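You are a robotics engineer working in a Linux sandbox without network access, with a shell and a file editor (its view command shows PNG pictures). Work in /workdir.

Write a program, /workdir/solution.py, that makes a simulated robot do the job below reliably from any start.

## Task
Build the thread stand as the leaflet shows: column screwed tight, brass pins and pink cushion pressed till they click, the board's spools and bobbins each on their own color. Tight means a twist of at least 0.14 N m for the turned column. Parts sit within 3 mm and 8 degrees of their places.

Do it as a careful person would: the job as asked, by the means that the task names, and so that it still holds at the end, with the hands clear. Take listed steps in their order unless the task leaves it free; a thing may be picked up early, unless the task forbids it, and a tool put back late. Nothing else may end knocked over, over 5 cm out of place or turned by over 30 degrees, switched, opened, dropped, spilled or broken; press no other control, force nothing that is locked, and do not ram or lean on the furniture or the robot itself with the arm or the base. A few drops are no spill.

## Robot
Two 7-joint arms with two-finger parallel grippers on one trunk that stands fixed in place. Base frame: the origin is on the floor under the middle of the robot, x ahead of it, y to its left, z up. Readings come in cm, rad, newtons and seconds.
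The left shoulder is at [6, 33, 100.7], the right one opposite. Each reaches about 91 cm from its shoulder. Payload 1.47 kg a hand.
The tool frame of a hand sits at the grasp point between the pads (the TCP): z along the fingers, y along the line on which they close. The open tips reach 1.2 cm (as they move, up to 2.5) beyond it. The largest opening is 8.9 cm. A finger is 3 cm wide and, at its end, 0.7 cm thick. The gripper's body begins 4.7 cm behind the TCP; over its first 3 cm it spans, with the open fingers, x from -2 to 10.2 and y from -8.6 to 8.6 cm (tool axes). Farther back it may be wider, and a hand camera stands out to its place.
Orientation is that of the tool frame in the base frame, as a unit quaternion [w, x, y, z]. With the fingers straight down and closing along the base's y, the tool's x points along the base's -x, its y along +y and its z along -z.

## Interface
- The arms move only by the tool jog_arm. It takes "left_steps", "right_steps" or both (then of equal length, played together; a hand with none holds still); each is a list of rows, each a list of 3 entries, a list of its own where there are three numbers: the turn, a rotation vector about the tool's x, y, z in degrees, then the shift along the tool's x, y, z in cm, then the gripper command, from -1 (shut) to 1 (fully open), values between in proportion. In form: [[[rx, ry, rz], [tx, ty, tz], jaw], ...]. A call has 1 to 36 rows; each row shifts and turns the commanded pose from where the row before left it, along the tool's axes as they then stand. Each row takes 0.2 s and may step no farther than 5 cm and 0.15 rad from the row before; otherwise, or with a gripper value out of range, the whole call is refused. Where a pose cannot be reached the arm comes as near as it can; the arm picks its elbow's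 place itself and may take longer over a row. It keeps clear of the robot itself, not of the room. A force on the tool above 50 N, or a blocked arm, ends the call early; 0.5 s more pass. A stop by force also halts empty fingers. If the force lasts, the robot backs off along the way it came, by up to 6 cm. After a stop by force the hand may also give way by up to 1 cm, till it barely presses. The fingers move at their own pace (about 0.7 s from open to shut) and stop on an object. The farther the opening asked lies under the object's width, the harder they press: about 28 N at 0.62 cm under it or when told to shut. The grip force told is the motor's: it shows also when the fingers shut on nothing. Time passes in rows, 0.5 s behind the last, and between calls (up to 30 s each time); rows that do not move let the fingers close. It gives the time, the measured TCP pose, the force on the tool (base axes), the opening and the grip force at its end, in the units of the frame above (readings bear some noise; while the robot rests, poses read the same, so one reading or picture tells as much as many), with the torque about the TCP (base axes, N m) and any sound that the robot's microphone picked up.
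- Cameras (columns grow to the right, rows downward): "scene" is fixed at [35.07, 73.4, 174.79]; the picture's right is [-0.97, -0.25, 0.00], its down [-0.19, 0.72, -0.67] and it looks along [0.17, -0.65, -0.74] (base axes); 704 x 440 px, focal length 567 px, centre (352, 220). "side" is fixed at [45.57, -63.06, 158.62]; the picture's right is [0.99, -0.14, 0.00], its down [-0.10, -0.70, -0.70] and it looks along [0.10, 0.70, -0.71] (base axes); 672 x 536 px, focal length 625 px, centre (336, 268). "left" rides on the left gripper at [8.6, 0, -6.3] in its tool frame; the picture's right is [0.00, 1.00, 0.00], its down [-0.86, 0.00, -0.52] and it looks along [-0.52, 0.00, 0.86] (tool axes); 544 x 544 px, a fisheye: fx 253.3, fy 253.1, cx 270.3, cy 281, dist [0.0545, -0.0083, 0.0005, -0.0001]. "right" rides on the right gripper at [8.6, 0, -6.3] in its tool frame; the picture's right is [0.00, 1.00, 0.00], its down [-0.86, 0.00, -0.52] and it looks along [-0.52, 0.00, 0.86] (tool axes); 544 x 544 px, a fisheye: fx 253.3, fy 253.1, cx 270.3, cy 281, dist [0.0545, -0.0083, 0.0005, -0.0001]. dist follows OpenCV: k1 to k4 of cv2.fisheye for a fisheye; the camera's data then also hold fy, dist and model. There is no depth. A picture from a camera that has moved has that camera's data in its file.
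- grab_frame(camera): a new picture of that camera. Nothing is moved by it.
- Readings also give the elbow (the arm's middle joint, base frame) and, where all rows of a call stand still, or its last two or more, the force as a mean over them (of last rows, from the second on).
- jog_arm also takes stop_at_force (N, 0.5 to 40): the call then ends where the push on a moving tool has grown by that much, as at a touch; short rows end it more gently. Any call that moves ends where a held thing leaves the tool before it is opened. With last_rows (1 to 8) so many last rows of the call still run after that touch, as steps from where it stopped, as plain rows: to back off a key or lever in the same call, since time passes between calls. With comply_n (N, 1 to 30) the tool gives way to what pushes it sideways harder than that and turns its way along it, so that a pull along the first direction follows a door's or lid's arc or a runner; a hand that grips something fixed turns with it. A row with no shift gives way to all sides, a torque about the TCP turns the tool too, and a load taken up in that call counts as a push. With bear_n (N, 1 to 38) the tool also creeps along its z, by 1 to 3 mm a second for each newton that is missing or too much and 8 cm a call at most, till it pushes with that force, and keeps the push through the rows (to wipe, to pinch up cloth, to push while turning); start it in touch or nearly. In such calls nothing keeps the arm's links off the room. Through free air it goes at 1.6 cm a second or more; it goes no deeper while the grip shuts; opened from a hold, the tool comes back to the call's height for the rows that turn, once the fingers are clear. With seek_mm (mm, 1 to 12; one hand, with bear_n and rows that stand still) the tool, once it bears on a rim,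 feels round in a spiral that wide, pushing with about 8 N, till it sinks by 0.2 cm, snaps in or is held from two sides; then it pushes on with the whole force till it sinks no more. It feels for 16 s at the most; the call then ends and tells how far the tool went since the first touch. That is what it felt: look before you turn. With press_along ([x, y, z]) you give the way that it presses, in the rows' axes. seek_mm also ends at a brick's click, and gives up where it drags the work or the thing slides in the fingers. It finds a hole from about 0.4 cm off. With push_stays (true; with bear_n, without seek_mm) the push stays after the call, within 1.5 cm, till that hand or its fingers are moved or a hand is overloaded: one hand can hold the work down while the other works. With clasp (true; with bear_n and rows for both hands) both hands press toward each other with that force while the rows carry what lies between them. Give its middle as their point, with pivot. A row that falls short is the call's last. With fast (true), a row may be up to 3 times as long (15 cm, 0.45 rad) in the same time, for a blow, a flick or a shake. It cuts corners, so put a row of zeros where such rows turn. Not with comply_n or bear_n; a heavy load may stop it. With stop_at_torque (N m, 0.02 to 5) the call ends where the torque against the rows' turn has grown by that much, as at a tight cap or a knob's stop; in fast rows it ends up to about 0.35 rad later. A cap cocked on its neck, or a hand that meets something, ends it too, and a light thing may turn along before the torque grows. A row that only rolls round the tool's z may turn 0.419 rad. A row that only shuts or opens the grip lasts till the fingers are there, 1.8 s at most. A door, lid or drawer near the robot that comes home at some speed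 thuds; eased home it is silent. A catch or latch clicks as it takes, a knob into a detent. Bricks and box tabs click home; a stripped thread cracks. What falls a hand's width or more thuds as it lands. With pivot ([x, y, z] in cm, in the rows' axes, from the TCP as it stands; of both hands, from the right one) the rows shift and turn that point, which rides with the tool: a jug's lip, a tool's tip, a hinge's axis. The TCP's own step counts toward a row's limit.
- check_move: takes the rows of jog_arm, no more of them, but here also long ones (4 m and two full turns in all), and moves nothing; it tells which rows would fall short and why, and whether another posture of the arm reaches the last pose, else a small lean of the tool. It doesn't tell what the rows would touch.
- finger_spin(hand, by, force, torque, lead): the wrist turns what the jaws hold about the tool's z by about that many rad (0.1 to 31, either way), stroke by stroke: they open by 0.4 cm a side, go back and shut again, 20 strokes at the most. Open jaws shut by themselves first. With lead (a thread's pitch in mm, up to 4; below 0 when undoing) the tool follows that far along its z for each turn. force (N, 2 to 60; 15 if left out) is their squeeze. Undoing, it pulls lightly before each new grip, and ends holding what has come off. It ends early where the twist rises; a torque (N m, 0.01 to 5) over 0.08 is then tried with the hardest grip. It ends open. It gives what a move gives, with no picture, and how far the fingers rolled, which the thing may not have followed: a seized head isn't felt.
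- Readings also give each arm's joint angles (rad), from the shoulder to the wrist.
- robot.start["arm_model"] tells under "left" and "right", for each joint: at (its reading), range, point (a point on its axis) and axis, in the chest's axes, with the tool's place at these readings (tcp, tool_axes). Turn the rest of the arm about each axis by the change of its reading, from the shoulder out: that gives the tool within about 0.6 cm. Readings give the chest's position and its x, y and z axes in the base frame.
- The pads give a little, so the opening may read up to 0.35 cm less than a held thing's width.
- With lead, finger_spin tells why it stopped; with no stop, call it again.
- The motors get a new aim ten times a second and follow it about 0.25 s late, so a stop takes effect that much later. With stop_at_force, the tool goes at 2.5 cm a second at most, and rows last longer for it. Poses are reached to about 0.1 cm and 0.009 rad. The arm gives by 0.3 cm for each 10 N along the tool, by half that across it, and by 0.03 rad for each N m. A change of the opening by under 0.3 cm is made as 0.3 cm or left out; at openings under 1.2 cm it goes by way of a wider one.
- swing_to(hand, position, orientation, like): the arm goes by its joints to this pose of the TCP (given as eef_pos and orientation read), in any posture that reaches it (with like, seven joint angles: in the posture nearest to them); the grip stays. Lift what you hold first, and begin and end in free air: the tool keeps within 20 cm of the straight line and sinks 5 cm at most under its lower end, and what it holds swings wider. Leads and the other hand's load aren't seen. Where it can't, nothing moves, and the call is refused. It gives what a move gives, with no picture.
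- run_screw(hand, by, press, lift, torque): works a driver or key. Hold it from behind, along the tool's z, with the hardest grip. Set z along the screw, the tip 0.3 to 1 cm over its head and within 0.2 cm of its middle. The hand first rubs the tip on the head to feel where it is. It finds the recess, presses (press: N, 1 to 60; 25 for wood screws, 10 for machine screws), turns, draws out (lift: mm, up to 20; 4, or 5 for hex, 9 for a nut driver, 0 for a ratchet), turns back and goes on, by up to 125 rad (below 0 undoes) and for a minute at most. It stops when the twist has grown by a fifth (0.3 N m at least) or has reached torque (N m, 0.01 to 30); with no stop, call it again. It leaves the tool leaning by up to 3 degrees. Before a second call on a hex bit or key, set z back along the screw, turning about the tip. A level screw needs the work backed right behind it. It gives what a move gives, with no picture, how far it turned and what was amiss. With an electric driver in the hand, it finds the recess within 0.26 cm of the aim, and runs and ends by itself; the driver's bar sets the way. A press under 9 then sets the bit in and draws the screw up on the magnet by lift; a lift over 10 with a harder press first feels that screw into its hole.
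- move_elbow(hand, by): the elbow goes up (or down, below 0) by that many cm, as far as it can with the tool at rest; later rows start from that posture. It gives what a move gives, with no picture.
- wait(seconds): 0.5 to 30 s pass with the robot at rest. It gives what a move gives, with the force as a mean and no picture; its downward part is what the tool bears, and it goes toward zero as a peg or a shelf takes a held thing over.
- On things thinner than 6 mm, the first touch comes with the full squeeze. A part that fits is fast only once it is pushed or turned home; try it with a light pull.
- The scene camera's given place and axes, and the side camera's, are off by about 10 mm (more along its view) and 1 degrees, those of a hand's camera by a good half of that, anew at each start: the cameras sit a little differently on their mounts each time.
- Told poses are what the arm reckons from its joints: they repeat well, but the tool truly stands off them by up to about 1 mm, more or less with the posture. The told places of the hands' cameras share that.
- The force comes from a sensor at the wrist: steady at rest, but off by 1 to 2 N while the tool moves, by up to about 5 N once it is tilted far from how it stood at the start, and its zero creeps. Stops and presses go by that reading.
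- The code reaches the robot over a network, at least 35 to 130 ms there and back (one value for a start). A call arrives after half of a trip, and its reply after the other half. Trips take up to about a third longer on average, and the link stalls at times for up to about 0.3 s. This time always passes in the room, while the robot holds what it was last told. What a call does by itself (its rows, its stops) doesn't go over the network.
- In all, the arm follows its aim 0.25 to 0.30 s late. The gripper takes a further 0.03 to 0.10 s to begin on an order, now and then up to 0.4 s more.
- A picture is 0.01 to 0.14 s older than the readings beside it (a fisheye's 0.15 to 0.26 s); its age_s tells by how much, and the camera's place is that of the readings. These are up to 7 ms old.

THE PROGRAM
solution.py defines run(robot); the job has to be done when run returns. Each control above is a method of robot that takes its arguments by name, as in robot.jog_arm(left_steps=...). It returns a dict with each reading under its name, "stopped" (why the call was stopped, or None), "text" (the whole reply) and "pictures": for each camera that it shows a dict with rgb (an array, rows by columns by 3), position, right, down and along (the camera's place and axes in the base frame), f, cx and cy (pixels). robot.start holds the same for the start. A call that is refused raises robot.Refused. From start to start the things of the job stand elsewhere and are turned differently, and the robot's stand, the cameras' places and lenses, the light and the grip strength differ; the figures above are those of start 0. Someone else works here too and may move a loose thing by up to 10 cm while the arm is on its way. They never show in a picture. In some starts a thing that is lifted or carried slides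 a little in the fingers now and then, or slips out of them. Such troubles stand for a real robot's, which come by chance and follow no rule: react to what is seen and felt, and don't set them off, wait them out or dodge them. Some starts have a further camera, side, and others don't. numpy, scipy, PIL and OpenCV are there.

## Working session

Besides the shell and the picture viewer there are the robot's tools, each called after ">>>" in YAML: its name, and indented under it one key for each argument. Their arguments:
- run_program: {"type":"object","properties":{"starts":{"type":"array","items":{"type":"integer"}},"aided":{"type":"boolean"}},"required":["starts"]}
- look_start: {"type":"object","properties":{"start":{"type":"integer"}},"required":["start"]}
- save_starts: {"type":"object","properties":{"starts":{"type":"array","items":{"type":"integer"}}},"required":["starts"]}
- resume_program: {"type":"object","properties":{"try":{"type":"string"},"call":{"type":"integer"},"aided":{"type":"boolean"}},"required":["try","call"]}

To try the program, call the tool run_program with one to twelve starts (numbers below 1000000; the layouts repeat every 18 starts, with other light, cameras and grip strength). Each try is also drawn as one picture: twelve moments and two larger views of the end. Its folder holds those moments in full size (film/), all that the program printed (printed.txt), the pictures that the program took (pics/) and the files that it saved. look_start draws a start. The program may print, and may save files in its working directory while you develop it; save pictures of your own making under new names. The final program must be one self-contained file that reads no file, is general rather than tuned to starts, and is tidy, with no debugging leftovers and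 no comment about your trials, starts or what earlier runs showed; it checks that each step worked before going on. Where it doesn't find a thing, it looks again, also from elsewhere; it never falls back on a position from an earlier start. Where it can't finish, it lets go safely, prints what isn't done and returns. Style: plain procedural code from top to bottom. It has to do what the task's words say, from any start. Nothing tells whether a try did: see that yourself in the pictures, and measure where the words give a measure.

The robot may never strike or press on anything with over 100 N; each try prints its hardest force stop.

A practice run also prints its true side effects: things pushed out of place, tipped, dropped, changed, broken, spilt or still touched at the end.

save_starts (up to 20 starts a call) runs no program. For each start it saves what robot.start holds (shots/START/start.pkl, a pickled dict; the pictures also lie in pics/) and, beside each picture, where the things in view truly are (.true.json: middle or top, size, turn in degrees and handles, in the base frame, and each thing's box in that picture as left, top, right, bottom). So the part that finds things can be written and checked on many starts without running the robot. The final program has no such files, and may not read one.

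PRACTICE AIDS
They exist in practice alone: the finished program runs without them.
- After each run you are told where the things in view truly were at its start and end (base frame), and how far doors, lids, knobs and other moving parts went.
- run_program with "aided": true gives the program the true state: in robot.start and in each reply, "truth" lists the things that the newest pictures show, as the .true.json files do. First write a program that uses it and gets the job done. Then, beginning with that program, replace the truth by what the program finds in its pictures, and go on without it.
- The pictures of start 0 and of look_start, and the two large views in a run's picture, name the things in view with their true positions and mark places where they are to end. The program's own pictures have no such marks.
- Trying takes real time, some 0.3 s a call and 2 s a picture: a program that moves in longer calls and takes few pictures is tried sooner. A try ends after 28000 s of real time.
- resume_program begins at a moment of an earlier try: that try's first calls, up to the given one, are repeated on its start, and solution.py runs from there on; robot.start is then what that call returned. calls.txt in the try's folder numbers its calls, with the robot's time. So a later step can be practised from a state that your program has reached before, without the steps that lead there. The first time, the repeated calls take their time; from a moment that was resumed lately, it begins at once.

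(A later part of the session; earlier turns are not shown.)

```bash
cd /workdir && cat src/c_parts.py src/e_survey.py
```

```text
# ---------------------------------------------------------------- finding the parts

@functools.cache
def shape_of(kind):
    """A kind's profile with the outward normals of its stretches, and a map of what is solid."""
    corners = np.array([row[:2] for row in PROFILES[kind]], float)
    steps = np.diff(corners, axis=0)
    solid = np.zeros((600, 200), np.uint8)
    cv2.fillPoly(solid, [np.round((corners + (0, 0.2)) * 50).astype(np.int32)], 1)
    return dict(corners=corners, normals=unit(steps[:, ::-1] * (1, -1)), lengths=np.linalg.norm(steps, axis=1),
                paints=[row[2] for row in PROFILES[kind][:-1]], solid=cv2.erode(solid, np.ones((5, 5), np.uint8)) > 0)


def outline_of(kind, eye):
    """Points and tangents of the edges that show from an eye, all in the part's own frame."""
    shape = shape_of(kind)
    corners, normals, paints = shape["corners"], shape["normals"], shape["paints"]
    points, tangents = [], []
    for i in range(1, len(normals)):
        outward = ring(int(np.clip(corners[i, 0] * 18, 10, 40)))
        circle = corners[i, 0] * outward + corners[i, 1] * UP
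        before, after = (np.sum((n[0] * outward + n[1] * UP) * (eye - circle), axis=1) > 0 for n in normals[i - 1:i + 1])
        marked = paints[i - 1] != paints[i] or normals[i - 1] @ normals[i] < 0.4
        keep = (before | after) if marked else (before != after)
        points.append(circle[keep])
        tangents.append(np.cross(UP, outward)[keep])
    for (r0, z0), (r1, z1), (out, up), length in zip(corners, corners[1:], normals, shape["lengths"]):
        cosine = (r0 - up * (eye[2] - z0) / out) / max(np.hypot(*eye[:2]), 1e-6) if abs(out) > 0.05 else 2
        for side in (-1, 1) if abs(cosine) < 1 and length > 0.4 else ():
            angle = np.arctan2(eye[1], eye[0]) + side * np.arccos(cosine)
            ends = np.array([(r * np.cos(angle), r * np.sin(angle), z) for r, z in ((r0, z0), (r1, z1))])
            count = int(length / 0.3)
            points.append(ends[0] + (ends[1] - ends[0]) * (np.arange(count)[:, None] + 0.5) / count)
            tangents.append(np.tile(unit(ends[1] - ends[0]), (count, 1)))
    points, tangents = np.concatenate(points), np.concatenate(tangents)
    sight = points[:, None] + unit(eye - points)[:, None] * np.geomspace(0.12, 10, 28)[:, None]
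    cells = np.stack([np.hypot(sight[..., 0], sight[..., 1]), sight[..., 2] + 0.2], axis=-1) * 50
    seen = ~pixel_values(shape["solid"], cells).any(axis=1)
    return points[seen], tangents[seen]


@functools.cache
def surface_of(kind):
    """Patches of a kind's painted surface: points (from its middle), normals with areas, paints."""
    shape = shape_of(kind)
    grain = np.sqrt(radius_of(kind) * length_of(kind)) / 3.2
    points, normals, paints = [], [], []
    for a, b, normal, length, paint in zip(shape["corners"], shape["corners"][1:], shape["normals"],
                                           shape["lengths"], shape["paints"]):
        rows = int(np.ceil(length / grain))
        for row in range(rows if paint and length > 0.2 else 0):
            radius, height = a + (b - a) * (row + 0.5) / rows
            outward = ring(max(4, int(2 * np.pi * radius / grain))) @ turn(len(points) * UP)
            area = 2 * np.pi * radius * length / rows / len(outward) * (3 if paint in ("dark", "white") else 1)
            points.append(radius * outward + (height - length_of(kind) / 2) * UP)
            normals.append((normal[0] * outward + normal[1] * UP) * area)
            paints += [paint] * len(outward)
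    return np.concatenate(points).astype(np.float32), np.concatenate(normals).astype(np.float32), np.array(paints)


def paint_of(part):
    return part.get("colour") or dict(pin="brass", cushion="pink").get(part["kind"], "wood")


def blot(job, view, points):
    """The pixels that a convex body through these points covers."""
    mask = np.zeros(view["shape"], np.uint8)
    pixels = project(view, camera_of(job, view), points)
    cv2.fillConvexPoly(mask, cv2.convexHull(np.clip(pixels, -999, 999).round().astype(np.int32)), 1)
    return cv2.dilate(mask, np.ones((3, 3), np.uint8)) > 0


def evidence_for(job, view, part):
    """For each paint of a part, how far each pixel speaks for the part (1) or against it (-1)."""
    evidence = {}
    eye = camera_of(job, view)[0]
    others = [(other, blot(job, view, part_balls(other)[:, :3])) for other in other_parts(job, part)
              if np.linalg.norm(middle_of(other) - eye) < 60]
    for name in set(surface_of(part["kind"])[2]):
        paint = paint_of(part) if name == "own" else name
        share = view["paint"][paint].astype(np.float32) / 255
        known = np.zeros(view["shape"], bool)
        dot = HOLES.get("yellow" if paint == "brass" else paint)
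        if dot:
            known |= blot(job, view, on_base(job, (*dot, 0) + (DOT_RADIUS + 0.15) * ring(24)))
        if paint == "wood":
            known |= blot(job, view, on_stand(job, np.clip(9.5 * ring(48), -6.6, 6.6)[:, None] - np.outer((0, 2), UP)).reshape(-1, 3))
        for other, covered in others:
            if paint_of(other) == paint or {paint_of(other), paint} in ({"wood", "pink"}, {"yellow", "brass"}):
                known |= covered
        against = (1 - share) * (0.3 if paint in ("dark", "white", "brass") else 1)
        if part["kind"] == "bobbin":
            against *= 1 - 0.8 * (view["paint"]["white"] > 127)
        evidence[name] = (share * ~known - against) * view["clear"]
    return evidence


def cover_of(job, views, evidence, kind, middles, axes):
    """For poses of a part: how much of its paint the views confirm, and how much they should show."""
    points, normals, paints = surface_of(kind)
    frames = frame_along(axes).astype(np.float32).transpose(0, 2, 1)
    points, normals = middles[:, None].astype(np.float32) + points @ frames, normals @ frames
    confirmed, due = np.zeros(len(middles)), np.zeros(len(middles))
    for view, maps in zip(views, evidence):
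        camera = [a.astype(np.float32) for a in camera_of(job, view)]
        sight = camera[0] - points
        size = np.maximum(np.einsum("nmi,nmi->nm", normals, sight), 0) / np.einsum("nmi,nmi->nm", sight, sight) ** 1.25
        pixels = project(view, camera, points)
        due += (size * pixel_values(view["clear"], pixels)).sum(axis=1)
        for name, image in maps.items():
            confirmed += (size[:, paints == name] * pixel_values(image, pixels[:, paints == name])).sum(axis=1)
    return confirmed, due


def likely_places(job, views, evidence, part, count):
    """The places on and about the board at which the views agree most on the part's paint."""
    name = "own" if "colour" in part else paint_of(part)
    x, y, z = np.meshgrid(np.arange(-15, 24, 0.4), np.arange(-46, 46, 0.4), np.arange(-2.6, 2.4, 0.6), indexing="ij")
    grid = on_stand(job, np.stack([x, y, z], axis=-1)).astype(np.float32)
    votes, voters = np.zeros(x.shape, np.float32), np.zeros(x.shape, np.float32)
    for view, maps in zip(views, evidence):
        camera = [a.astype(np.float32) for a in camera_of(job, view)]
        pixels = project(view, camera, grid)
        weight = pixel_values(view["clear"], pixels) / np.sum((grid - camera[0]) ** 2, axis=-1) ** 2 * 25 ** 4
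        votes += weight * np.maximum(pixel_values(maps[name], pixels), 0)
        voters += weight
    blur = (0.4, 0.4, 2.0) if part["kind"] == "pin" else min(radius_of(part["kind"]), 1.5) * np.array([1.4, 1.4, 0.9])
    votes = ndimage.gaussian_filter((votes / (voters + 0.3)) ** 2, blur)
    votes[(x > 11.5) & (np.abs(y) < 21) | (np.hypot(x - WOOL_CONE["foot"][0], y - WOOL_CONE["foot"][1]) < 6)] = 0
    if part["kind"] == "pin":
        votes[box_distance(np.stack([x, y, 0 * z - 1], axis=-1), RACK) < 0] *= 6
    places = []
    for _ in range(count):
        best = np.unravel_index(votes.argmax(), votes.shape)
        if votes[best] > 0.02:
            places.append(grid[best].astype(float))
        votes[np.hypot(x - x[best], y - y[best]) < 3.5] = 0
    return places


def views_of(job, views, point, count=6):
    """The views that show a point best."""
    eyes = [camera_of(job, view) for view in views]
    seen = [(np.linalg.norm(eye[0] - point), i) for i, (view, eye) in enumerate(zip(views, eyes))
            if pixel_values(view["clear"], project(view, eye, point + 0.8 * ring(4))).any()]
    return [i for distance, i in sorted(seen)[:count] if distance < 2 * min(seen)[0] + 4]


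def at_rest(job, kind, middles, axes):
    """These middles of a part, raised or lowered till it lies on the fixtures."""
    rims = part_balls(dict(kind=kind, axis=UP, foot=-length_of(kind) / 2 * UP))[:, :3]
    points = in_stand(job, middles[:, None] + rims @ frame_along(axes).transpose(0, 2, 1))
    floor = np.full(points.shape[:-1], TABLE[2][1])
    for box in FIXTURES:
        over = np.all([(points[..., i] > box[i][0] + 0.1) & (points[..., i] < box[i][1] - 0.1) for i in (0, 1)], axis=0)
        if kind == "pin" and box is RACK:
            over &= np.abs(axes[:, 2:]) < 0.95
        floor[over] = np.maximum(floor[over], box[2][1])
    return middles + (floor - points[..., 2]).max(axis=1)[:, None] * UP


def poses_by_paint(job, views, evidence, part, place):
    """Distinct poses near a place that explain the paint in the views, the best first."""
    rng, kind = np.random.default_rng(0), part["kind"]
    axes = np.concatenate([[UP] * 3, ring(16), unit(ring(6) + 2 * UP), unit(ring(6) + 0.7 * UP), [-UP]])
    middles = np.tile(place, (len(axes), 1))
    for step, tilt, tries in ((0.6, 0, 30), (0.35, 0.15, 16), (0.2, 0.12, 20), (0.12, 0.08, 24), (0.06, 0.04, 24)):
        moves = rng.normal(size=(3, len(axes), tries, 3)) * (np.arange(tries) > 0)[:, None]
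        middles = middles[:, None] + step * (moves[0] + moves[1] * axes[:, None] * length_of(kind) / 3)
        axes = unit(axes[:, None] + moves[2] * tilt * (np.arange(tries) % 2)[:, None]).reshape(-1, 3)
        middles = at_rest(job, kind, middles.reshape(-1, 3), axes)
        scores = cover_of(job, views, evidence, kind, middles, axes)[0].reshape(-1, tries)
        order = np.argsort(-scores.max(axis=1))[:max(8, len(scores) * 2 // 3)]
        middles, axes = (a.reshape(-1, tries, 3)[order, scores[order].argmax(axis=1)] for a in (middles, axes))
    poses, least = [], max(0.5 * scores.max(), 0)
    for middle, axis, score in zip(middles, axes, scores[order].max(axis=1)):
        for way in (1,) if KINDS[kind]["two_way"] else (1, -1):
            likeness = [pose["axis"] @ axis * way for pose in poses]
            if max(np.abs(likeness) if KINDS[kind]["two_way"] else likeness, default=0) < 0.96 and score > least:
                poses.append(placed(part, middle - way * axis * length_of(kind) / 2, way * axis))
    return poses[:4]


def in_sight(job, eye, points):
    """Which points no fixture hides from an eye."""
    eye, points = in_stand(job, eye), in_stand(job, points) + 0.1 * UP
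    boxes = np.array(FIXTURES)
    crossings = (boxes - eye[:, None]) / (points - eye + 1e-9)[:, None, :, None]
    enter, leave = crossings.min(axis=3).max(axis=2), crossings.max(axis=3).min(axis=2)
    return ~((enter < leave) & (enter > 0) & (enter < 1)).any(axis=1)


def edge_marks(job, view, part, reach):
    """The part's outline in its own frame, with the nearest edges of a view, their normals and weights.

    Near a camera the normals are shortened, so that a misfit of 1 stays about a millimetre.
    """
    camera, frame = camera_of(job, view), frame_along(part["axis"])
    points, tangents = outline_of(part["kind"], (camera[0] - part["foot"]) @ frame)
    pixels, normals = normals_of(view, camera, part["foot"] + points @ frame.T, tangents @ frame.T)
    clear = pixel_values(view["clear"], pixels) & in_sight(job, camera[0], part["foot"] + points @ frame.T)
    if not clear.any():
        return view, points[:0], pixels[:0], normals[:0], np.zeros(0)
    scale = max(1, 0.085 * view["focal"][0] / np.linalg.norm(camera[0] - middle_of(part)))
    edges, strength = nearest_edges(view, pixels[clear], normals[clear], reach * scale)
    return view, points[clear], edges, normals[clear] / scale, np.clip(strength / 0.3 - 0.2, 0, 1)


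def fit_to_edges(job, views, part, reaches, slack=(1.0, 0.5), axes=np.eye(3)):
    """Moves a part onto the edges in the views; "match" tells which share of its outline is there.

    slack is how far its place (cm) and its axis (rad) are in doubt beforehand, along the given axes.
    """
    half = length_of(part["kind"]) / 2 * UP
    first = part

    def moved(values):
        frame = turn(values[3:] @ frame_along(part["axis"]).T[:2]) @ frame_along(part["axis"])
        return middle_of(part) + values[:3], frame

    def misfits(values):
        middle, frame = moved(values)
        seen = [np.sum((project(view, camera_of(job, view), middle + (points - half) @ frame.T) - edges) * normals, axis=1)
                for view, points, edges, normals, _ in marks]
        return np.concatenate(seen + [2 * (middle - middle_of(first)) @ axes / slack[0],
                                      2 * (frame[:, 2] - first["axis"]) @ axes / slack[1]])

    for reach in reaches:
        marks = [edge_marks(job, view, part, reach) for view in views]
        strength = np.concatenate([mark[4] for mark in marks])
        values = np.zeros(5)
        offsets = misfits(values)
        slopes = np.array([misfits(nudge) - offsets for nudge in np.eye(5) * 1e-3]).T / 1e-3
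        for _ in range(5):
            left = (offsets + slopes @ values)[:-6]
            weights = np.sqrt(np.r_[strength / (1 + (left / (0.3 * reach)) ** 2), np.ones(6)])
            values = np.linalg.lstsq(slopes * weights[:, None], -offsets * weights, rcond=None)[0]
        middle, frame = moved(values)
        part = placed(part, middle - frame @ half, frame[:, 2])
    return dict(part, match=np.sum(strength * np.exp(-(left / 0.8) ** 2)) / max(len(left), 20))


def fit_resting(job, views, part, reaches):
    """Fits a part to the edges; it is taken to stand or lie level unless a tilt fits clearly better."""
    kind = part["kind"]
    free = fit_to_edges(job, views, part, reaches)
    standing = abs(free["axis"][2]) > 0.7
    level = UP * np.sign(free["axis"][2]) if standing else unit(free["axis"] * (1, 1, 0))
    if kind == "column" and not standing:
        level = unit(level - 0.025 * UP)
    middle = at_rest(job, kind, middle_of(free)[None], level[None])[0]
    if angle_between(level, free["axis"]) > min(15 / radius_of(kind), 20) or abs(middle[2] - middle_of(free)[2]) > 0.7:
        return free
    pose = placed(free, middle - level * length_of(kind) / 2, level)
    pose = fit_to_edges(job, views, pose, (3, 2, 1.5), ((1, 1, 0.01), 0.001 if standing else (0.5, 0.5, 0.001)))
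    return pose if pose["match"] > free["match"] - 0.1 else free


def cover_share(job, views, evidence, part):
    confirmed, due = cover_of(job, views, evidence, part["kind"], middle_of(part)[None], part["axis"][None])
    return confirmed[0] / max(due[0], 1e-6)


def locate(job, views, part):
    """The part as the views show it, or None."""
    evidence = [evidence_for(job, view, part) for view in views]
    best, most = None, 1.4
    for place in likely_places(job, views, evidence, part, 5):
        chosen = views_of(job, views, place)
        near, maps = [views[i] for i in chosen], [evidence[i] for i in chosen]
        for pose in poses_by_paint(job, near, maps, part, place) if len(near) > 1 else ():
            pose = fit_resting(job, near, pose, (3, 3, 2, 1.5))
            pose["cover"] = cover_share(job, near, maps, pose)
            if pose["match"] > LEAST_MATCH and pose["cover"] + 4 * pose["match"] > most:
                best, most = pose, pose["cover"] + 4 * pose["match"]
    if best is not None and KINDS[part["kind"]]["two_way"] and best["axis"][2] < 0:
        best = reversed_part(best)
    return best


def seen_again(job, views, part, slack=(0.25, 0.25, 0.04)):
    """The part, corrected a little by these views, or None if it isn't where it should be."""
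    pose = fit_to_edges(job, views, part, (3, 2, 1.5), (slack, 0.03))
    pose["cover"] = cover_share(job, views, [evidence_for(job, view, part) for view in views], pose)
    return pose if pose["match"] > 0.2 and pose["cover"] + 4 * pose["match"] > 1.1 else None


def well_in_view(job, view, part):
    """Whether a view shows the place of a part from near and with nothing before it."""
    camera, points = camera_of(job, view), part_balls(part)[:, :3]
    line = middle_of(part) + (camera[0] - middle_of(part)) * np.linspace(0.02, 0.6, 30)[:, None]
    free = min((part_distance(line, other).min() for other in other_parts(job, part)), default=9)
    shown = pixel_values(view["clear"], project(view, camera, points)) & in_sight(job, camera[0], points)
    return np.linalg.norm(camera[0] - middle_of(part)) < 30 and free > 0.6 * radius_of(part["kind"]) and shown.mean() > 0.75


# ---------------------------------------------------------------- looking round

def side_of(hand):
    return 1 if hand == "left" else -1


def park(job, hand):
    position, frame = poses_at(job, hand, np.array([36, 48 * side_of(hand), 112, 0, 0, 0.0]))
    return np.linalg.norm(pose_of(job, hand)[0] - position) < 1 or travel(job, hand, position, frame)


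def give_way_to(job, hand):
    return park(job, HANDS[1 - HANDS.index(hand)])


def aimed_pose(job, hand, target, roll, lean, sideways, distance):
    """A tool pose whose camera looks at the target from this distance; the angles are in degrees."""
    heading = bearing(job, hand, target)
    tilt = np.radians(np.array([lean, sideways]) @ [[np.sin(heading), -np.cos(heading), 0], [np.cos(heading), np.sin(heading), 0]])
    frame = turn(tilt) @ turn((heading + np.radians(roll)) * UP) @ FINGERS_DOWN
    return target - frame @ (CAMERA + distance * unit((-0.3, 0, 0.95))), frame


def base_poses(job, hand):
    angles = ((100, 22, 0, 18), (0, 45, 0, 22), (-100, 22, 0, 18), (-40, 25, 25 * side_of(hand), 21))
    return [aimed_pose(job, hand, job["base"][:3], *row) for row in angles]


def board_poses(job, hand):
    poses = []
    for x, y, z, lean in ((2, 9, 20, 19), (2, 21, 20, 19), (2, 33, 20, 19), (-11, 33, 19, 40), (-11, 17, 19, 40)):
        frame = turn([0, -np.radians(lean), 0]) @ FINGERS_DOWN
        poses.append((on_stand(job, (x, y * side_of(hand), z)) - frame @ CAMERA, frame))
    return poses


def views_from(job, hand, poses):
    """Pictures from these poses; each is drawn back as far as the things below it demand."""
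    views, balls = [], np.concatenate([finger_balls(8.88), body_balls(8.88)])
    if not give_way_to(job, hand):
        return views
    for position, frame in poses:
        positions = position + np.arange(12)[:, None] * unit(UP - (0.5, 0, 0))
        room = ball_clearance(job, positions, np.tile(frame, (12, 1, 1)), balls, other_parts(job))
        if travel(job, hand, positions[np.argmax(room > 2)], frame, 8.88):
            views.append(look(job, hand))
    return views


def overview(job, hand):
    """Looks down on the table from several places till the base shows; returns the view and the base."""
    for x, y in ((48, 8), (48, -2), (48, 20), (42, 8)):
        for view in views_from(job, hand, [(np.array([x, y * side_of(hand), 110.0]), turn([0, -0.6, 0]) @ FINGERS_DOWN)]):
            base = find_base(job, view)
            if base is not None:
                return view, base
    return None, None


def tip_height(job, hand):
    position, frame = pose_of(job, hand)
    return (position + finger_balls(0)[:12, :3] @ frame.T)[:, 2].min()


def touch(job, hands, point, depth):
    """Lowers shut finger tips onto a point, to at most this depth under it.

    Returns the hand that now touches there and its force reading before the touch, or None.
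    """
    leans = np.radians([(a, b, 0) for a in (-12, 0, 12) for b in (0, -12, -24)])
    frames = (turn(leans)[:, None] @ turn(np.arange(12)[:, None] * np.pi / 6 * UP) @ FINGERS_DOWN).reshape(-1, 3, 3)
    positions = point - frames[:, :, 2] * tip_reach(0)
    balls = np.concatenate([finger_balls(0), body_balls(0)])
    room = np.minimum(ball_clearance(job, positions + 1.5 * UP, frames, balls, other_parts(job)), 1.0)
    scores = np.array([comfort(job, hand, positions, frames, 2.5) + room + 10 * frames[:, 2, 2] ** 2 for hand in hands])
    scores[0] += 0.5
    for best in np.argsort(-scores, axis=None)[:4]:
        side, i = np.unravel_index(best, scores.shape)
        hand = hands[side]
        if np.isfinite(scores[side, i]) and room[i] > 0.3 and give_way_to(job, hand):
            set_opening(job, hand, 0)
            if travel(job, hand, positions[i] + 1.5 * UP, frames[i]):
                settle_at(job, hand, positions[i] + 1.5 * UP, frames[i])
                unloaded = steady_force(job, hand)
                if shift(job, hand, -(1.5 + depth) * UP, step=0.1, stop_at_force=2.5):
                    return hand, unloaded
                shift(job, hand, (2.5 + depth) * UP)
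                return None
    return None


def get_bearings(job, hand):
    """Finds the base and how the hand's camera sits; returns the views taken, or None.

    The first hand feels the base's height and sets the frame of the workplace; the second is
    brought into line with it.
    """
    first = "base" not in job
    view, base = overview(job, hand)
    if view is None:
        return None
    if first:
        job["base"], job["stand"] = base, stand_at(base)
    views = [view] + views_from(job, hand, base_poses(job, hand))
    base, free = job["base"].copy(), [0, 1, 2, 3, 4, 5, 6, 7, 9]
    if first:
        job["mount"][hand], base, misfit = fit_to_dots(job, hand, views, base, free + [8])
        if misfit > 1:
            return None
        job["base"], job["stand"] = base.copy(), stand_at(base)
        if touch(job, [hand], on_base(job, (-4.0, 0, 0)), 0.8):
            base[2] = tip_height(job, hand)
            shift(job, hand, 2.5 * UP)
    job["mount"][hand], base, misfit = fit_to_dots(job, hand, views, base, free)
    if first:
        job["base"], job["stand"] = base, stand_at(base)
    else:
        job["offset"][hand] = base[:3] - job["base"][:3]
    return views[1:] if misfit < 1 else None


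def forget(job, part):
    entry = job["parts"][part["id"]]
    if "foot" in entry:
        entry.update(was=entry.pop("foot"), seated=False)


def remember(job, part):
    job["parts"][part["id"]].update(foot=part["foot"], axis=part["axis"])


def missing(job):
    return [part for part in job["parts"] if "foot" not in part]


def forget_moved(job, views, skip=None):
    """Forgets the loose parts that these views show to be gone; tells whether there were any."""
    gone = []
    for part in other_parts(job, skip):
        near = [view for view in views if not part["seated"] and well_in_view(job, view, part)]
        if near and seen_again(job, near, part) is None:
            gone.append(part)
    for part in gone:
        forget(job, part)
    return bool(gone)


def found_on_seat(job, views, part):
    """Notes a part as seated if the views show it on the seat that it was taken to."""
    pose = placed(part, part["seat"]["foot"] + part["seat"]["proud"] * UP, UP)
    fitted = fit_to_edges(job, views, pose, (4, 3, 2, 1.5), ((0.1, 0.1, 0.4), 0.03))
    cover = cover_share(job, views, [evidence_for(job, view, part) for view in views], fitted)
    if min(fitted["match"], fitted["match"] + cover) < 0.25 or np.linalg.norm(fitted["foot"] - pose["foot"]) > 0.5:
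        return False
    job["parts"][part["id"]].update(foot=pose["foot"], axis=UP, seated=True)
    return True


def find_missing(job, views):
    for part in missing(job) if views else ():
        near = [views[i] for i in views_of(job, views, part["seat"]["foot"], 4)] if "seat" in part else []
        if not (near and found_on_seat(job, near, part)):
            found = locate(job, views, part)
            if found is not None:
                remember(job, found)


def search(job, thorough):
    """Looks for the parts whose place isn't known, first on the side where they were last."""
    left = np.mean([in_stand(job, part["was"])[1] for part in missing(job) if "was" in part] or [0]) > 0
    near, far = HANDS if left else HANDS[::-1]
    rounds = [[(near, board_poses)], [(near, base_poses), (far, base_poses), (far, board_poses)]]
    views = []
    for stations in [rounds[0] + rounds[1]] if thorough else rounds:
        for hand, poses in stations:
            views += views_from(job, hand, poses(job, hand))
        forget_moved(job, views)
        find_missing(job, views)
        if not missing(job):
            break


def refit_base(job, hand):
    """Looks again at how the base lies in its jig."""
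    views = views_from(job, hand, base_poses(job, hand)[:3])
    _, base, misfit = fit_to_dots(job, hand, views, job["base"], [6, 7, 9])
    if misfit < 1:
        job["base"] = base
    return views
```

```bash
cd /workdir && cat src/x_debug.py src/x_truth.py dev.sh lg.py shotlib.py tpin.py; ls runs | tail -20
```

```text
# ======================================================== DEV ONLY
import time as _time, pickle as _pickle, traceback as _tb
np.set_printoptions(precision=2, suppress=True, linewidth=200)
_LOG=open('log.txt','w'); _D=[0]; _J={}; _N=[0]; _SHOTS=[]; _T0=_time.time()
def log(*a):
    j=_J.get('job'); print('%4d %6.1f'%(_N[0],j['reading']['time'] if j else 0),' '*_D[0],*a,file=_LOG,flush=True)
def _short(v):
    j=_J.get('job')
    if isinstance(v,dict) and 'robot' in v: return ''
    if isinstance(v,dict) and 'score' in v: return 'plan(%s %s %.1f w%.2f+%.1f slant %d lean %d roll %d %s)'%(v['hand'],name_of(v['part']),v['score'],v['load']['width'],v['opening']-v['load']['width'],np.degrees(np.arctan2(v['load']['axis'][0],-v['load']['axis'][2])),angle_between(v['frame'][:,2],-UP),np.degrees(coordinates(j,v['hand'],v['position'],v['frame'])[5]),'final' if v['seat'] else 'RELAY')
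    if isinstance(v,dict) and 'kind' in v: return name_of(v)+(' %s %s'%(in_stand(j,middle_of(v)),v['axis']) if 'foot' in v else '')+(' m%.2f c%.2f'%(v['match'],v.get('cover',9)) if 'match' in v else '')
    if isinstance(v,dict): return '{}'
    if isinstance(v,(list,tuple)): return '[%d]'%len(v)+(_short(v[0]) if len(v) and isinstance(v[0],dict) and 'score' in v[0] else '')
    if isinstance(v,np.ndarray): return str(v) if v.size<7 else ''
    if isinstance(v,float): return '%.2f'%v
    return str(v)
def _trace(name,enter=True,only_fail=False):
    f=globals()[name]
    def g(*a,**k):
        if enter: log('>',name,*[_short(x) for x in a])
        _D[0]+=1; _J.setdefault('stack',[]).append(name)
        try: r=f(*a,**k)
        finally: _D[0]-=1; _J['stack'].pop()
        if not only_fail or r is None or r is False: log('<',name,*([] if enter else [_short(x) for x in a]),'=',_short(r))
        return r
    globals()[name]=g
class _Robot:
    def __init__(s,r): s.r=r; s.start=r.start; s.Refused=r.Refused
    def __getattr__(s,n):
        def f(**k):
            _N[0]+=1; r=getattr(s.r,n)(**k)
            if n=='grab_frame':
                j=_J['job']; h=k['camera']; _J['truth']=r.get('truth')
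                p=dict(r['pictures'][h]); p['jpg']=cv2.imencode('.jpg',p.pop('rgb'),[cv2.IMWRITE_JPEG_QUALITY,97,cv2.IMWRITE_JPEG_SAMPLING_FACTOR,cv2.IMWRITE_JPEG_SAMPLING_FACTOR_444])[1]
                p.update(hand=h,n=_N[0],stack=list(_J['stack']),tool=pose_of(j,h),width=width_of(j,h),truth=r.get('truth'),job=_pickle.dumps({a:b for a,b in j.items() if a not in('robot','reading')})); _SHOTS.append(p)
            elif n!='check_move':
                h=k.get('hand') or ('left' if 'left_steps' in k else 'right'); st=_J['stack'][-1] if _J['stack'] else ''
                if r.get('heard') or (r['stopped'] and st not in('tap',)) or st in('press','slide_down','twist_home','touch'):
                    log('  .',st,np.array(r[h+'_eef_pos']),'F',np.array(r[h+'_force']),'T',np.array(r[h+'_wrist_torque']),'w',r[h+'_width'],r[h+'_gripper_force'],r.get('heard',''),(r['stopped'] or '').split(': ')[-1][:60])
                if 'short' in r['text']: log('  SHORT',[l for l in r['text'].split('\n') if 'short' in l])
            return r
        return f
def _true_error(part):
    ts=[t for t in truth_parts(_J.get('truth') or []) if name_of(t)==name_of(part)]
    if not ts: return ''
    t=min(ts,key=lambda t:np.linalg.norm(middle_of(t)-middle_of(part)))
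    return 'true-est %s tilt %.0f'%(middle_of(t)-middle_of(part),angle_between(t['axis'],UP))
_new_job=new_job
def new_job(robot):
    _J['stack']=[]; _J['job']=_new_job(_Robot(robot)); return _J['job']
_tap=tap
def tap(job,hand,start,frame,depth):
    _J['stack'].append('tap'); r=_tap(job,hand,start,frame,depth); _J['stack'].pop()
    log('tap aim',start-_J['home'],'end',r-_J['home'],'F',np.array(job['reading'][hand+'_force'])-_J['f0'],'' if job['reading']['stopped'] else 'free'); return r
_feel=feel_in
def feel_in(job,hand,home,frame,seat):
    _J['home']=home; _J['f0']=force_on(job,hand); log('lean %d'%angle_between(frame[:,2],-UP),'x',frame[:,0]); return _feel(job,hand,home,frame,seat)
_check=has_slid
def has_slid(job,hand):
    a=held_part(job,hand); r=_check(job,hand)
    b=held_part(job,hand); log('hold',job['load'][hand]['foot'],job['load'][hand]['axis'],'SLID %s %.1f'%(middle_of(b)-middle_of(a),angle_between(a['axis'],b['axis'])) if r else '',_true_error(b)); return r
_fos=found_on_seat
def found_on_seat(job,views,part):
    r=_fos(job,views,part); log('on seat',name_of(part),len(views),r,_true_error(placed(part,part['seat']['foot'],UP))); return r
_gb=get_bearings
def get_bearings(job,hand):
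    r=_gb(job,hand); log('bearings',hand,job.get('base'),job['mount'][hand],job['offset'][hand]); return r
for _n in 'search pick seat_part set_down screw_tight press feel_in slide_down touch click_home twist_home has_slid let_go'.split(): _trace(_n)
for _n in 'locate next_plans refit_base do_step'.split(): _trace(_n,False)
for _n in 'travel way_out hover reach_around'.split(): _trace(_n,False,True)
_sa=seen_again
def seen_again(job,views,part,*a):
    r=_sa(job,views,part,*a)
    if r is None or _J['stack'][-1]!='forget_moved': log('seen_again',_short(part),'->',None if r is None else '%s m%.2f c%.2f %s'%(middle_of(r)-middle_of(part),r['match'],r['cover'],_true_error(r)))
    return r
_fm=forget_moved
def forget_moved(*a):
    _J['stack'].append('forget_moved'); r=_fm(*a); _J['stack'].pop(); return r
_run=run
def run(robot):
    try: _run(robot)
    except Exception: log(_tb.format_exc()); print('CRASH',_tb.format_exc()[-400:])
    log('end; real %.0f s'%(_time.time()-_T0)); _pickle.dump(_SHOTS,open('shots.pkl','wb'))

def truth_parts(things):
    parts=[]
    for t in things:
        n=t['name']; kind=[k for k in ('collar','column','cushion','pin','spool','bobbin') if k in n]
        if not kind or 'base' in n: continue
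        kind=kind[0]; a=np.radians(t['yaw']-90); b=np.radians(t['tilt'])
        axis=np.array([np.sin(b)*np.cos(a),np.sin(b)*np.sin(a),np.cos(b)])
        p=dict(kind=kind,axis=axis,foot=np.array(t['centre'])-axis*t['size'][2]/2,id=len(parts))
        if kind in('spool','bobbin'): p['colour']=n.split()[0]
        parts.append(p)
    return parts
def truth_job(robot,start,things):
    parts=truth_parts(things)
    pins=[p for p in parts if p['kind']=='pin']
    top=max(pins,key=lambda p:p['foot'][1])['foot']
    job=dict(robot=robot,reading=start,jaw={h:1 for h in HANDS},load={h:None for h in HANDS},parts=parts)
    job['shoulder']={h:np.array(start['arm_model'][h]['point'][0])+start['chest position'] for h in HANDS}
    job['stand']=dict(origin=np.array([top[0]+5.8,top[1]+12.5,88.9]),axes=np.eye(3))
    return job
python build.py a_head b_hand c_look c_parts d_plan e_survey f_steps x_truth x_debug "$@" && python undefined.py
# compact log view: lg.py RUN [from] [to]   (call numbers)
import sys,glob,re
run=sys.argv[1]; a=int(sys.argv[2]) if len(sys.argv)>2 else 0; b=int(sys.argv[3]) if len(sys.argv)>3 else 99999
taps=[]; hov=0; last=''
for l in open(glob.glob('/workdir/runs/%s/log.txt'%run)[0]):
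    m=re.match(r'\s*(\d+)\s+([\d.]+)\s+(.*)',l)
    if not m: print(l.rstrip()[:150]); continue
    n,t,s=int(m[1]),m[2],re.sub(r'\s+',' ',m[3]).replace('[ ','[')
    if not a<=n<=b: continue
    if s.startswith('tap aim'): taps.append(re.search(r'end (\[.*?\])',s)[1]); continue
    if s.startswith('< feel_in'): print(n,'taps',len(taps),taps[-1:] and taps[-1],s[9:]); taps=[]; continue
    if s.startswith('< hover'): hov+=1; continue
    if hov: print('  hover None x',hov); hov=0
    if re.match(r'> (has_slid|feel_in|slide_down|let_go|seat_part|press|twist_home|touch)|< (has_slid|let_go|press|pick = True|seat_part = True|refit|do_step|next_plans.*plan\()|lean |\. (twist_home|slide_down|touch)',s) and 'left the' not in s: continue
    if s.startswith('. press') and 'snap' not in s and 'left the' not in s: continue
    if s.startswith('< locate') and n<90 and 'None' not in s: continue
    print(n,s[:150])
import pickle,sys,glob,os,time
import numpy as np, cv2
np.set_printoptions(precision=2,suppress=True,linewidth=200)
for f in 'a_head b_hand c_look c_parts d_plan e_survey f_steps x_truth'.split(): exec(open('/workdir/src/%s.py'%f).read())
def shots(run):
    return pickle.load(open(glob.glob('/workdir/runs/%s*/shots.pkl'%run)[0],'rb'))
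def restore(s):
    job=pickle.loads(s['job']); h=s['hand']
    q=Rotation.from_matrix(s['tool'][1]).as_quat()
    job['reading']={h+'_orientation':[q[3],*q[:3]],h+'_eef_pos':s['tool'][0]+job['offset'][h],h+'_width':s['width']}
    p=dict(s); p['rgb']=cv2.imdecode(s['jpg'],1)
    v=make_view(job,h,p,s['tool'],s['width']); v['rgb']=p['rgb']
    return job,v
def true_of(s,part):
    ts=[t for t in truth_parts(s.get('truth') or []) if name_of(t)==name_of(part)]
    return min(ts,key=lambda t:np.linalg.norm(middle_of(t)-middle_of(part))) if ts else None
def outline(job,v,im,part,col=(0,255,0),k=1,o=(0,0)):
    cam=camera_of(job,v); fr=frame_along(part['axis'])
    pts,_=outline_of(part['kind'],(cam[0]-part['foot'])@fr)
    for x,y in project(v,cam,part['foot']+pts@fr.T): cv2.circle(im,(int((x+.5-o[0])*k),int((y+.5-o[1])*k)),1,col,-1)
def crop(job,v,parts,half=90,k=1.6,centre=None):
    c=project(v,camera_of(job,v),middle_of(parts[0]) if centre is None else centre); o=np.clip(c-half,0,544-2*half).astype(int)
    im=cv2.resize(v['rgb'][o[1]:o[1]+2*half,o[0]:o[0]+2*half,::-1],None,fx=k,fy=k,interpolation=cv2.INTER_CUBIC)
    for p,col in zip(parts,[(0,255,0),(255,0,255),(0,255,255)]): outline(job,v,im,p,col,k,o)
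    return im
def sheet(ims,name,cols=5):
    ims=ims+[0*ims[0]]*(-len(ims)%cols)
    cv2.imwrite('/workdir/v/'+name,np.vstack([np.hstack(ims[i:i+cols]) for i in range(0,len(ims),cols)]))
def views_in(S,a,b):
    """views of the shots with call numbers a..b, made with the job of the last one"""
    L=[s for s in S if a<=s['n']<=b]; job,_=restore(L[-1]); V=[]; T=[]
    for s in L:
        p=dict(s); p['rgb']=cv2.imdecode(s['jpg'],1); v=make_view(job,s['hand'],p,s['tool'],s['width']); v['rgb']=p['rgb']; V.append(v)
        for t in truth_parts(s.get('truth') or []):
            if not any(name_of(u)==name_of(t) and np.linalg.norm(middle_of(u)-middle_of(t))<.5 for u in T): T.append(t)
    return job,V,T
def paint_crop(job,v,centre,name,half,k):
    c=project(v,camera_of(job,v),centre); o=np.clip(c-half,0,544-2*half).astype(int)
    return cv2.cvtColor(cv2.resize(v['paint'][name][o[1]:o[1]+2*half,o[0]:o[0]+2*half],None,fx=k,fy=k),cv2.COLOR_GRAY2BGR)
exec(open('shotlib.py').read())
cases=[('019_start0',757,814),('019_start14',622,677),('019_start16',473,528),('019_start16',443,457),('019_start11',3,71),('019_start0',3,73),('019_start14',3,71)]
for ci,(run,a,b) in enumerate(cases):
    if len(sys.argv)>1 and str(ci) not in sys.argv[1]: continue
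    job,V,T=views_in(shots(run),a,b)
    pins=[p for p in job['parts'] if p['kind']=='pin' and not p['done']]
    for p in pins: p.pop('foot',None); p['seated']=False
    if b<80:
        for p in job['parts']:
            t=[t for t in T if name_of(t)==name_of(p)]
            if p['kind']!='pin' and t: p.update(foot=t[0]['foot'],axis=t[0]['axis'])
    print(run,a,len(V),'true',[in_stand(job,middle_of(t)) for t in T if t['kind']=='pin' and abs(t['foot'][2]-87.7)>.15])
    for p in pins+[dict(pins[0],id=99)]:
        t0=time.time(); q=locate(job,V,p)
        if q is None: print('   None'); continue
        t=min([t for t in T if t['kind']=='pin'],key=lambda t:np.linalg.norm(middle_of(t)-middle_of(q)))
        print('  ',in_stand(job,middle_of(q)),q['axis'],'err',middle_of(t)-middle_of(q),'m%.2f c%.2f %.0fs'%(q['match'],q['cover'],time.time()-t0))
        if p['id']!=99: remember(job,q)
016_start3
016_start4
016_start5
016_start6
016_start7
016_start8
017_start10
017_start11
017_start12
017_start13
017_start14
017_start15
017_start16
017_start17
017_start9
018_start17
019_start0
019_start11
019_start14
019_start16
```

```bash
cd /workdir && python lg.py 019_start0 70 760 | cut -c1-170 | head -120
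```

```text
73 > pick plan(left column 3.2 w2.55+1.3 slant 59 lean 41 roll -84 final)
79 seen_again column [-10.57 -10.08 -0.9 ] [-0.67 -0.72 -0.21] -> [-0.08 -0.02 -0. ] m0.57 c0.48 true-est [0.11 0.03 0.02] tilt 102
86 hold [-5.83 -0. 5.54] [0.87 0. -0.5 ] true-est [-0.01 0.02 -0.07] tilt 1
88 taps 1 [-0.05 0.06 0.43]  = True
90 < slide_down = 0.42
94 on seat column 1 True true-est [-0.04 0.04 0.33] tilt 0
94 > screw_tight column [0. 0. 5.4] [0. 0. 1.]
100 seen_again column [0. 0. 5.4] [0. 0. 1.] -> [0.07 -0.03 -0. ] m0.56 c0.09 true-est [-0.11 0.07 0.03] tilt 0
131 . screw_tight [59.05 -0.98 96.82] F [-0.3 0.5 -0.2] T [-0.04 0.01 -0.1 ] w 2.52 17.6 the torque grew by the amount asked; the commanded pose is n
141 < twist_home = 0.20
154 < screw_tight = True
154 > pick plan(right pin 6.7 w0.50+1.3 slant 14 lean 14 roll -2 final)
158 seen_again pin [-5.75 -17.32 1.8 ] [0. -0. 1.] -> [0.03 -0. -0. ] m0.44 c0.17 true-est [-0.11 0.05 0.03] tilt 0
165 hold [-1.2 0. 6.66] [0.25 -0. -0.97] SLID [0.3 0.23 0.28] 0.9 true-est [-0.38 -0.23 -0.23] tilt 1
168 hold [-1.22 -0. 7.26] [0.25 0. -0.97] SLID [0.1 0.1 -0.58] 0.1 true-est [-0.44 -0.36 0.33] tilt 1
171 hold [-1.2 0. 8.47] [0.25 0. -0.97] SLID [0.23 0.23 -1.17] 0.1 true-est [-0.65 -0.57 1.53] tilt 1
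263 taps 46 [-0.43 -0.03 0.86]  = False
264 < seat_part = False
264 > set_down right [10]
  hover None x 10
264 < set_down = False
265 . do_step [62.74 2.54 95.87] F [-0.1 0. 0.4] T [0.04 -0.05 -0.02] w 0.48 25.9 the force on the tool changed by as much as was asked; the c
267 > search 
284 on seat pin 4 False true-est [-0.42 -0.39 1.23] tilt 2
284 < locate [5] pin = pin [-6.02 33.14 -2.65] [-1. -0. 0.] m0.55 c-0.04
284 < search = None
284 > pick plan(right pin 6.7 w0.50+1.3 slant 14 lean 14 roll 3 final)
289 seen_again pin [-5.73 -22.11 1.8 ] [0. -0. 1.] -> [0.06 0. -0. ] m0.55 c0.22 true-est [-0.16 0.04 0.03] tilt 0
296 hold [-1.46 -0. 6.91] [0.23 0. -0.97] SLID [0.1 0.06 -0.06] 2.1 true-est [-0.2 -0.09 0.02] tilt 1
299 hold [-1.04 0. 6.84] [0.26 -0. -0.97] SLID [0.45 0.26 0.16] 1.9 true-est [-0.65 -0.3 -0.07] tilt 2
302 hold [-0.63 0. 6.76] [0.29 -0. -0.96] SLID [0.36 0.35 0.18] 1.9 true-est [-0.95 -0.82 -0.33] tilt 0
394 taps 46 [0.16 0.35 1.31]  = False
395 < seat_part = False
395 > set_down right [10]
  hover None x 10
395 < set_down = False
396 . do_step [62.69 2.49 95.88] F [-0.5 0.5 0. ] T [-0.02 -0.06 -0.04] w 0.48 26.7 the force on the tool changed by as much as was asked; the c
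398 > search 
415 on seat pin 4 False true-est [-4.32 -1.79 -2.37] tilt 90
415 < locate [5] pin = pin [12.29 -11.6 3.81] [0.01 0.05 1. ] m0.30 c0.76
415 < search = None
415 > pick plan(right pin 6.7 w0.50+1.3 slant 14 lean 14 roll -6 final)
420 seen_again pin [-5.71 -26.93 1.8 ] [0. -0. 1.] -> [0.08 0.02 -0. ] m0.49 c0.20 true-est [-0.19 0.04 0.03] tilt 0
426 hold [-1.69 0. 7.41] [0.26 -0. -0.96] SLID [0.13 0.07 -0.57] 0.4 true-est [-0.28 -0.08 0.62] tilt 1
429 hold [-1.72 -0. 7.99] [0.27 0. -0.96] SLID [0.11 0.07 -0.57] 0.1 true-est [-0.42 -0.22 1.19] tilt 1
432 hold [-1.36 -0. 7.88] [0.31 0. -0.95] SLID [0.41 0.24 0.2 ] 2.4 true-est [-0.81 -0.45 0.95] tilt 1
436 taps 2 [-0.02 -0.03 0.11]  = True
450 on seat pin 1 False true-est [-0.52 -0.29 1.23] tilt 0
459 on seat pin 3 False true-est [-0.52 -0.29 1.23] tilt 0
459 < seat_part = False
459 > search 
517 seen_again pin [12.29 -11.6 3.81] [0.01 0.05 1. ] -> None
517 on seat pin 4 True true-est [-0.52 -0.29 1.23] tilt 0
517 < locate [18] pin = None
517 < search = None
517 > click_home pin [4.17 4.03 3. ] [0. 0. 1.]
524 < touch = [2]
541 < click_home = False
541 > search 
597 on seat pin 4 False true-est [1.08 -4.19 -2.37] tilt 90
597 < locate [18] pin = None
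597 < locate [18] pin = None
597 < search = None
597 > pick plan(right pin 6.7 w0.50+1.3 slant 14 lean 14 roll -7 final)
603 seen_again pin [-5.76 -12.51 1.8 ] [0. -0. 1.] -> [0.09 -0.01 -0. ] m0.57 c0.28 true-est [-0.16 0.06 0.03] tilt 0
610 hold [-1.66 -0. 7.95] [0.26 0. -0.97] SLID [0.2 0.2 -1.14] 0.4 true-est [-0.32 -0.22 1.2 ] tilt 1
613 hold [-1.25 0. 7.87] [0.29 -0. -0.96] SLID [0.35 0.35 0.19] 1.8 true-est [-0.64 -0.53 0.97] tilt 0
616 hold [-1.04 -0. 7.97] [0.26 0. -0.97] SLID [0.08 0.08 -0.05] 1.7 true-est [-0.71 -0.65 1.02] tilt 2
622 taps 3 [0.05 -0. 0.25]  = True
635 on seat pin 1 False true-est [-1.82 -3.79 -2.37] tilt 90
644 on seat pin 3 False true-est [-1.82 -3.79 -2.37] tilt 90
644 < seat_part = False
644 > search 
700 < locate [18] pin = None
700 on seat pin 4 False true-est [-1.82 -3.79 -2.37] tilt 90
700 < locate [18] pin = None
700 < locate [18] pin = None
700 < search = None
700 < next_plans pin = [0]
700 > search 
756 < locate [18] pin = None
756 on seat pin 4 False true-est [-1.82 -3.79 -2.37] tilt 90
756 < locate [18] pin = None
756 < locate [18] pin = None
756 < locate [18] pin = None
756 < search = None
756 < next_plans pin = [0]
756 > search 
```

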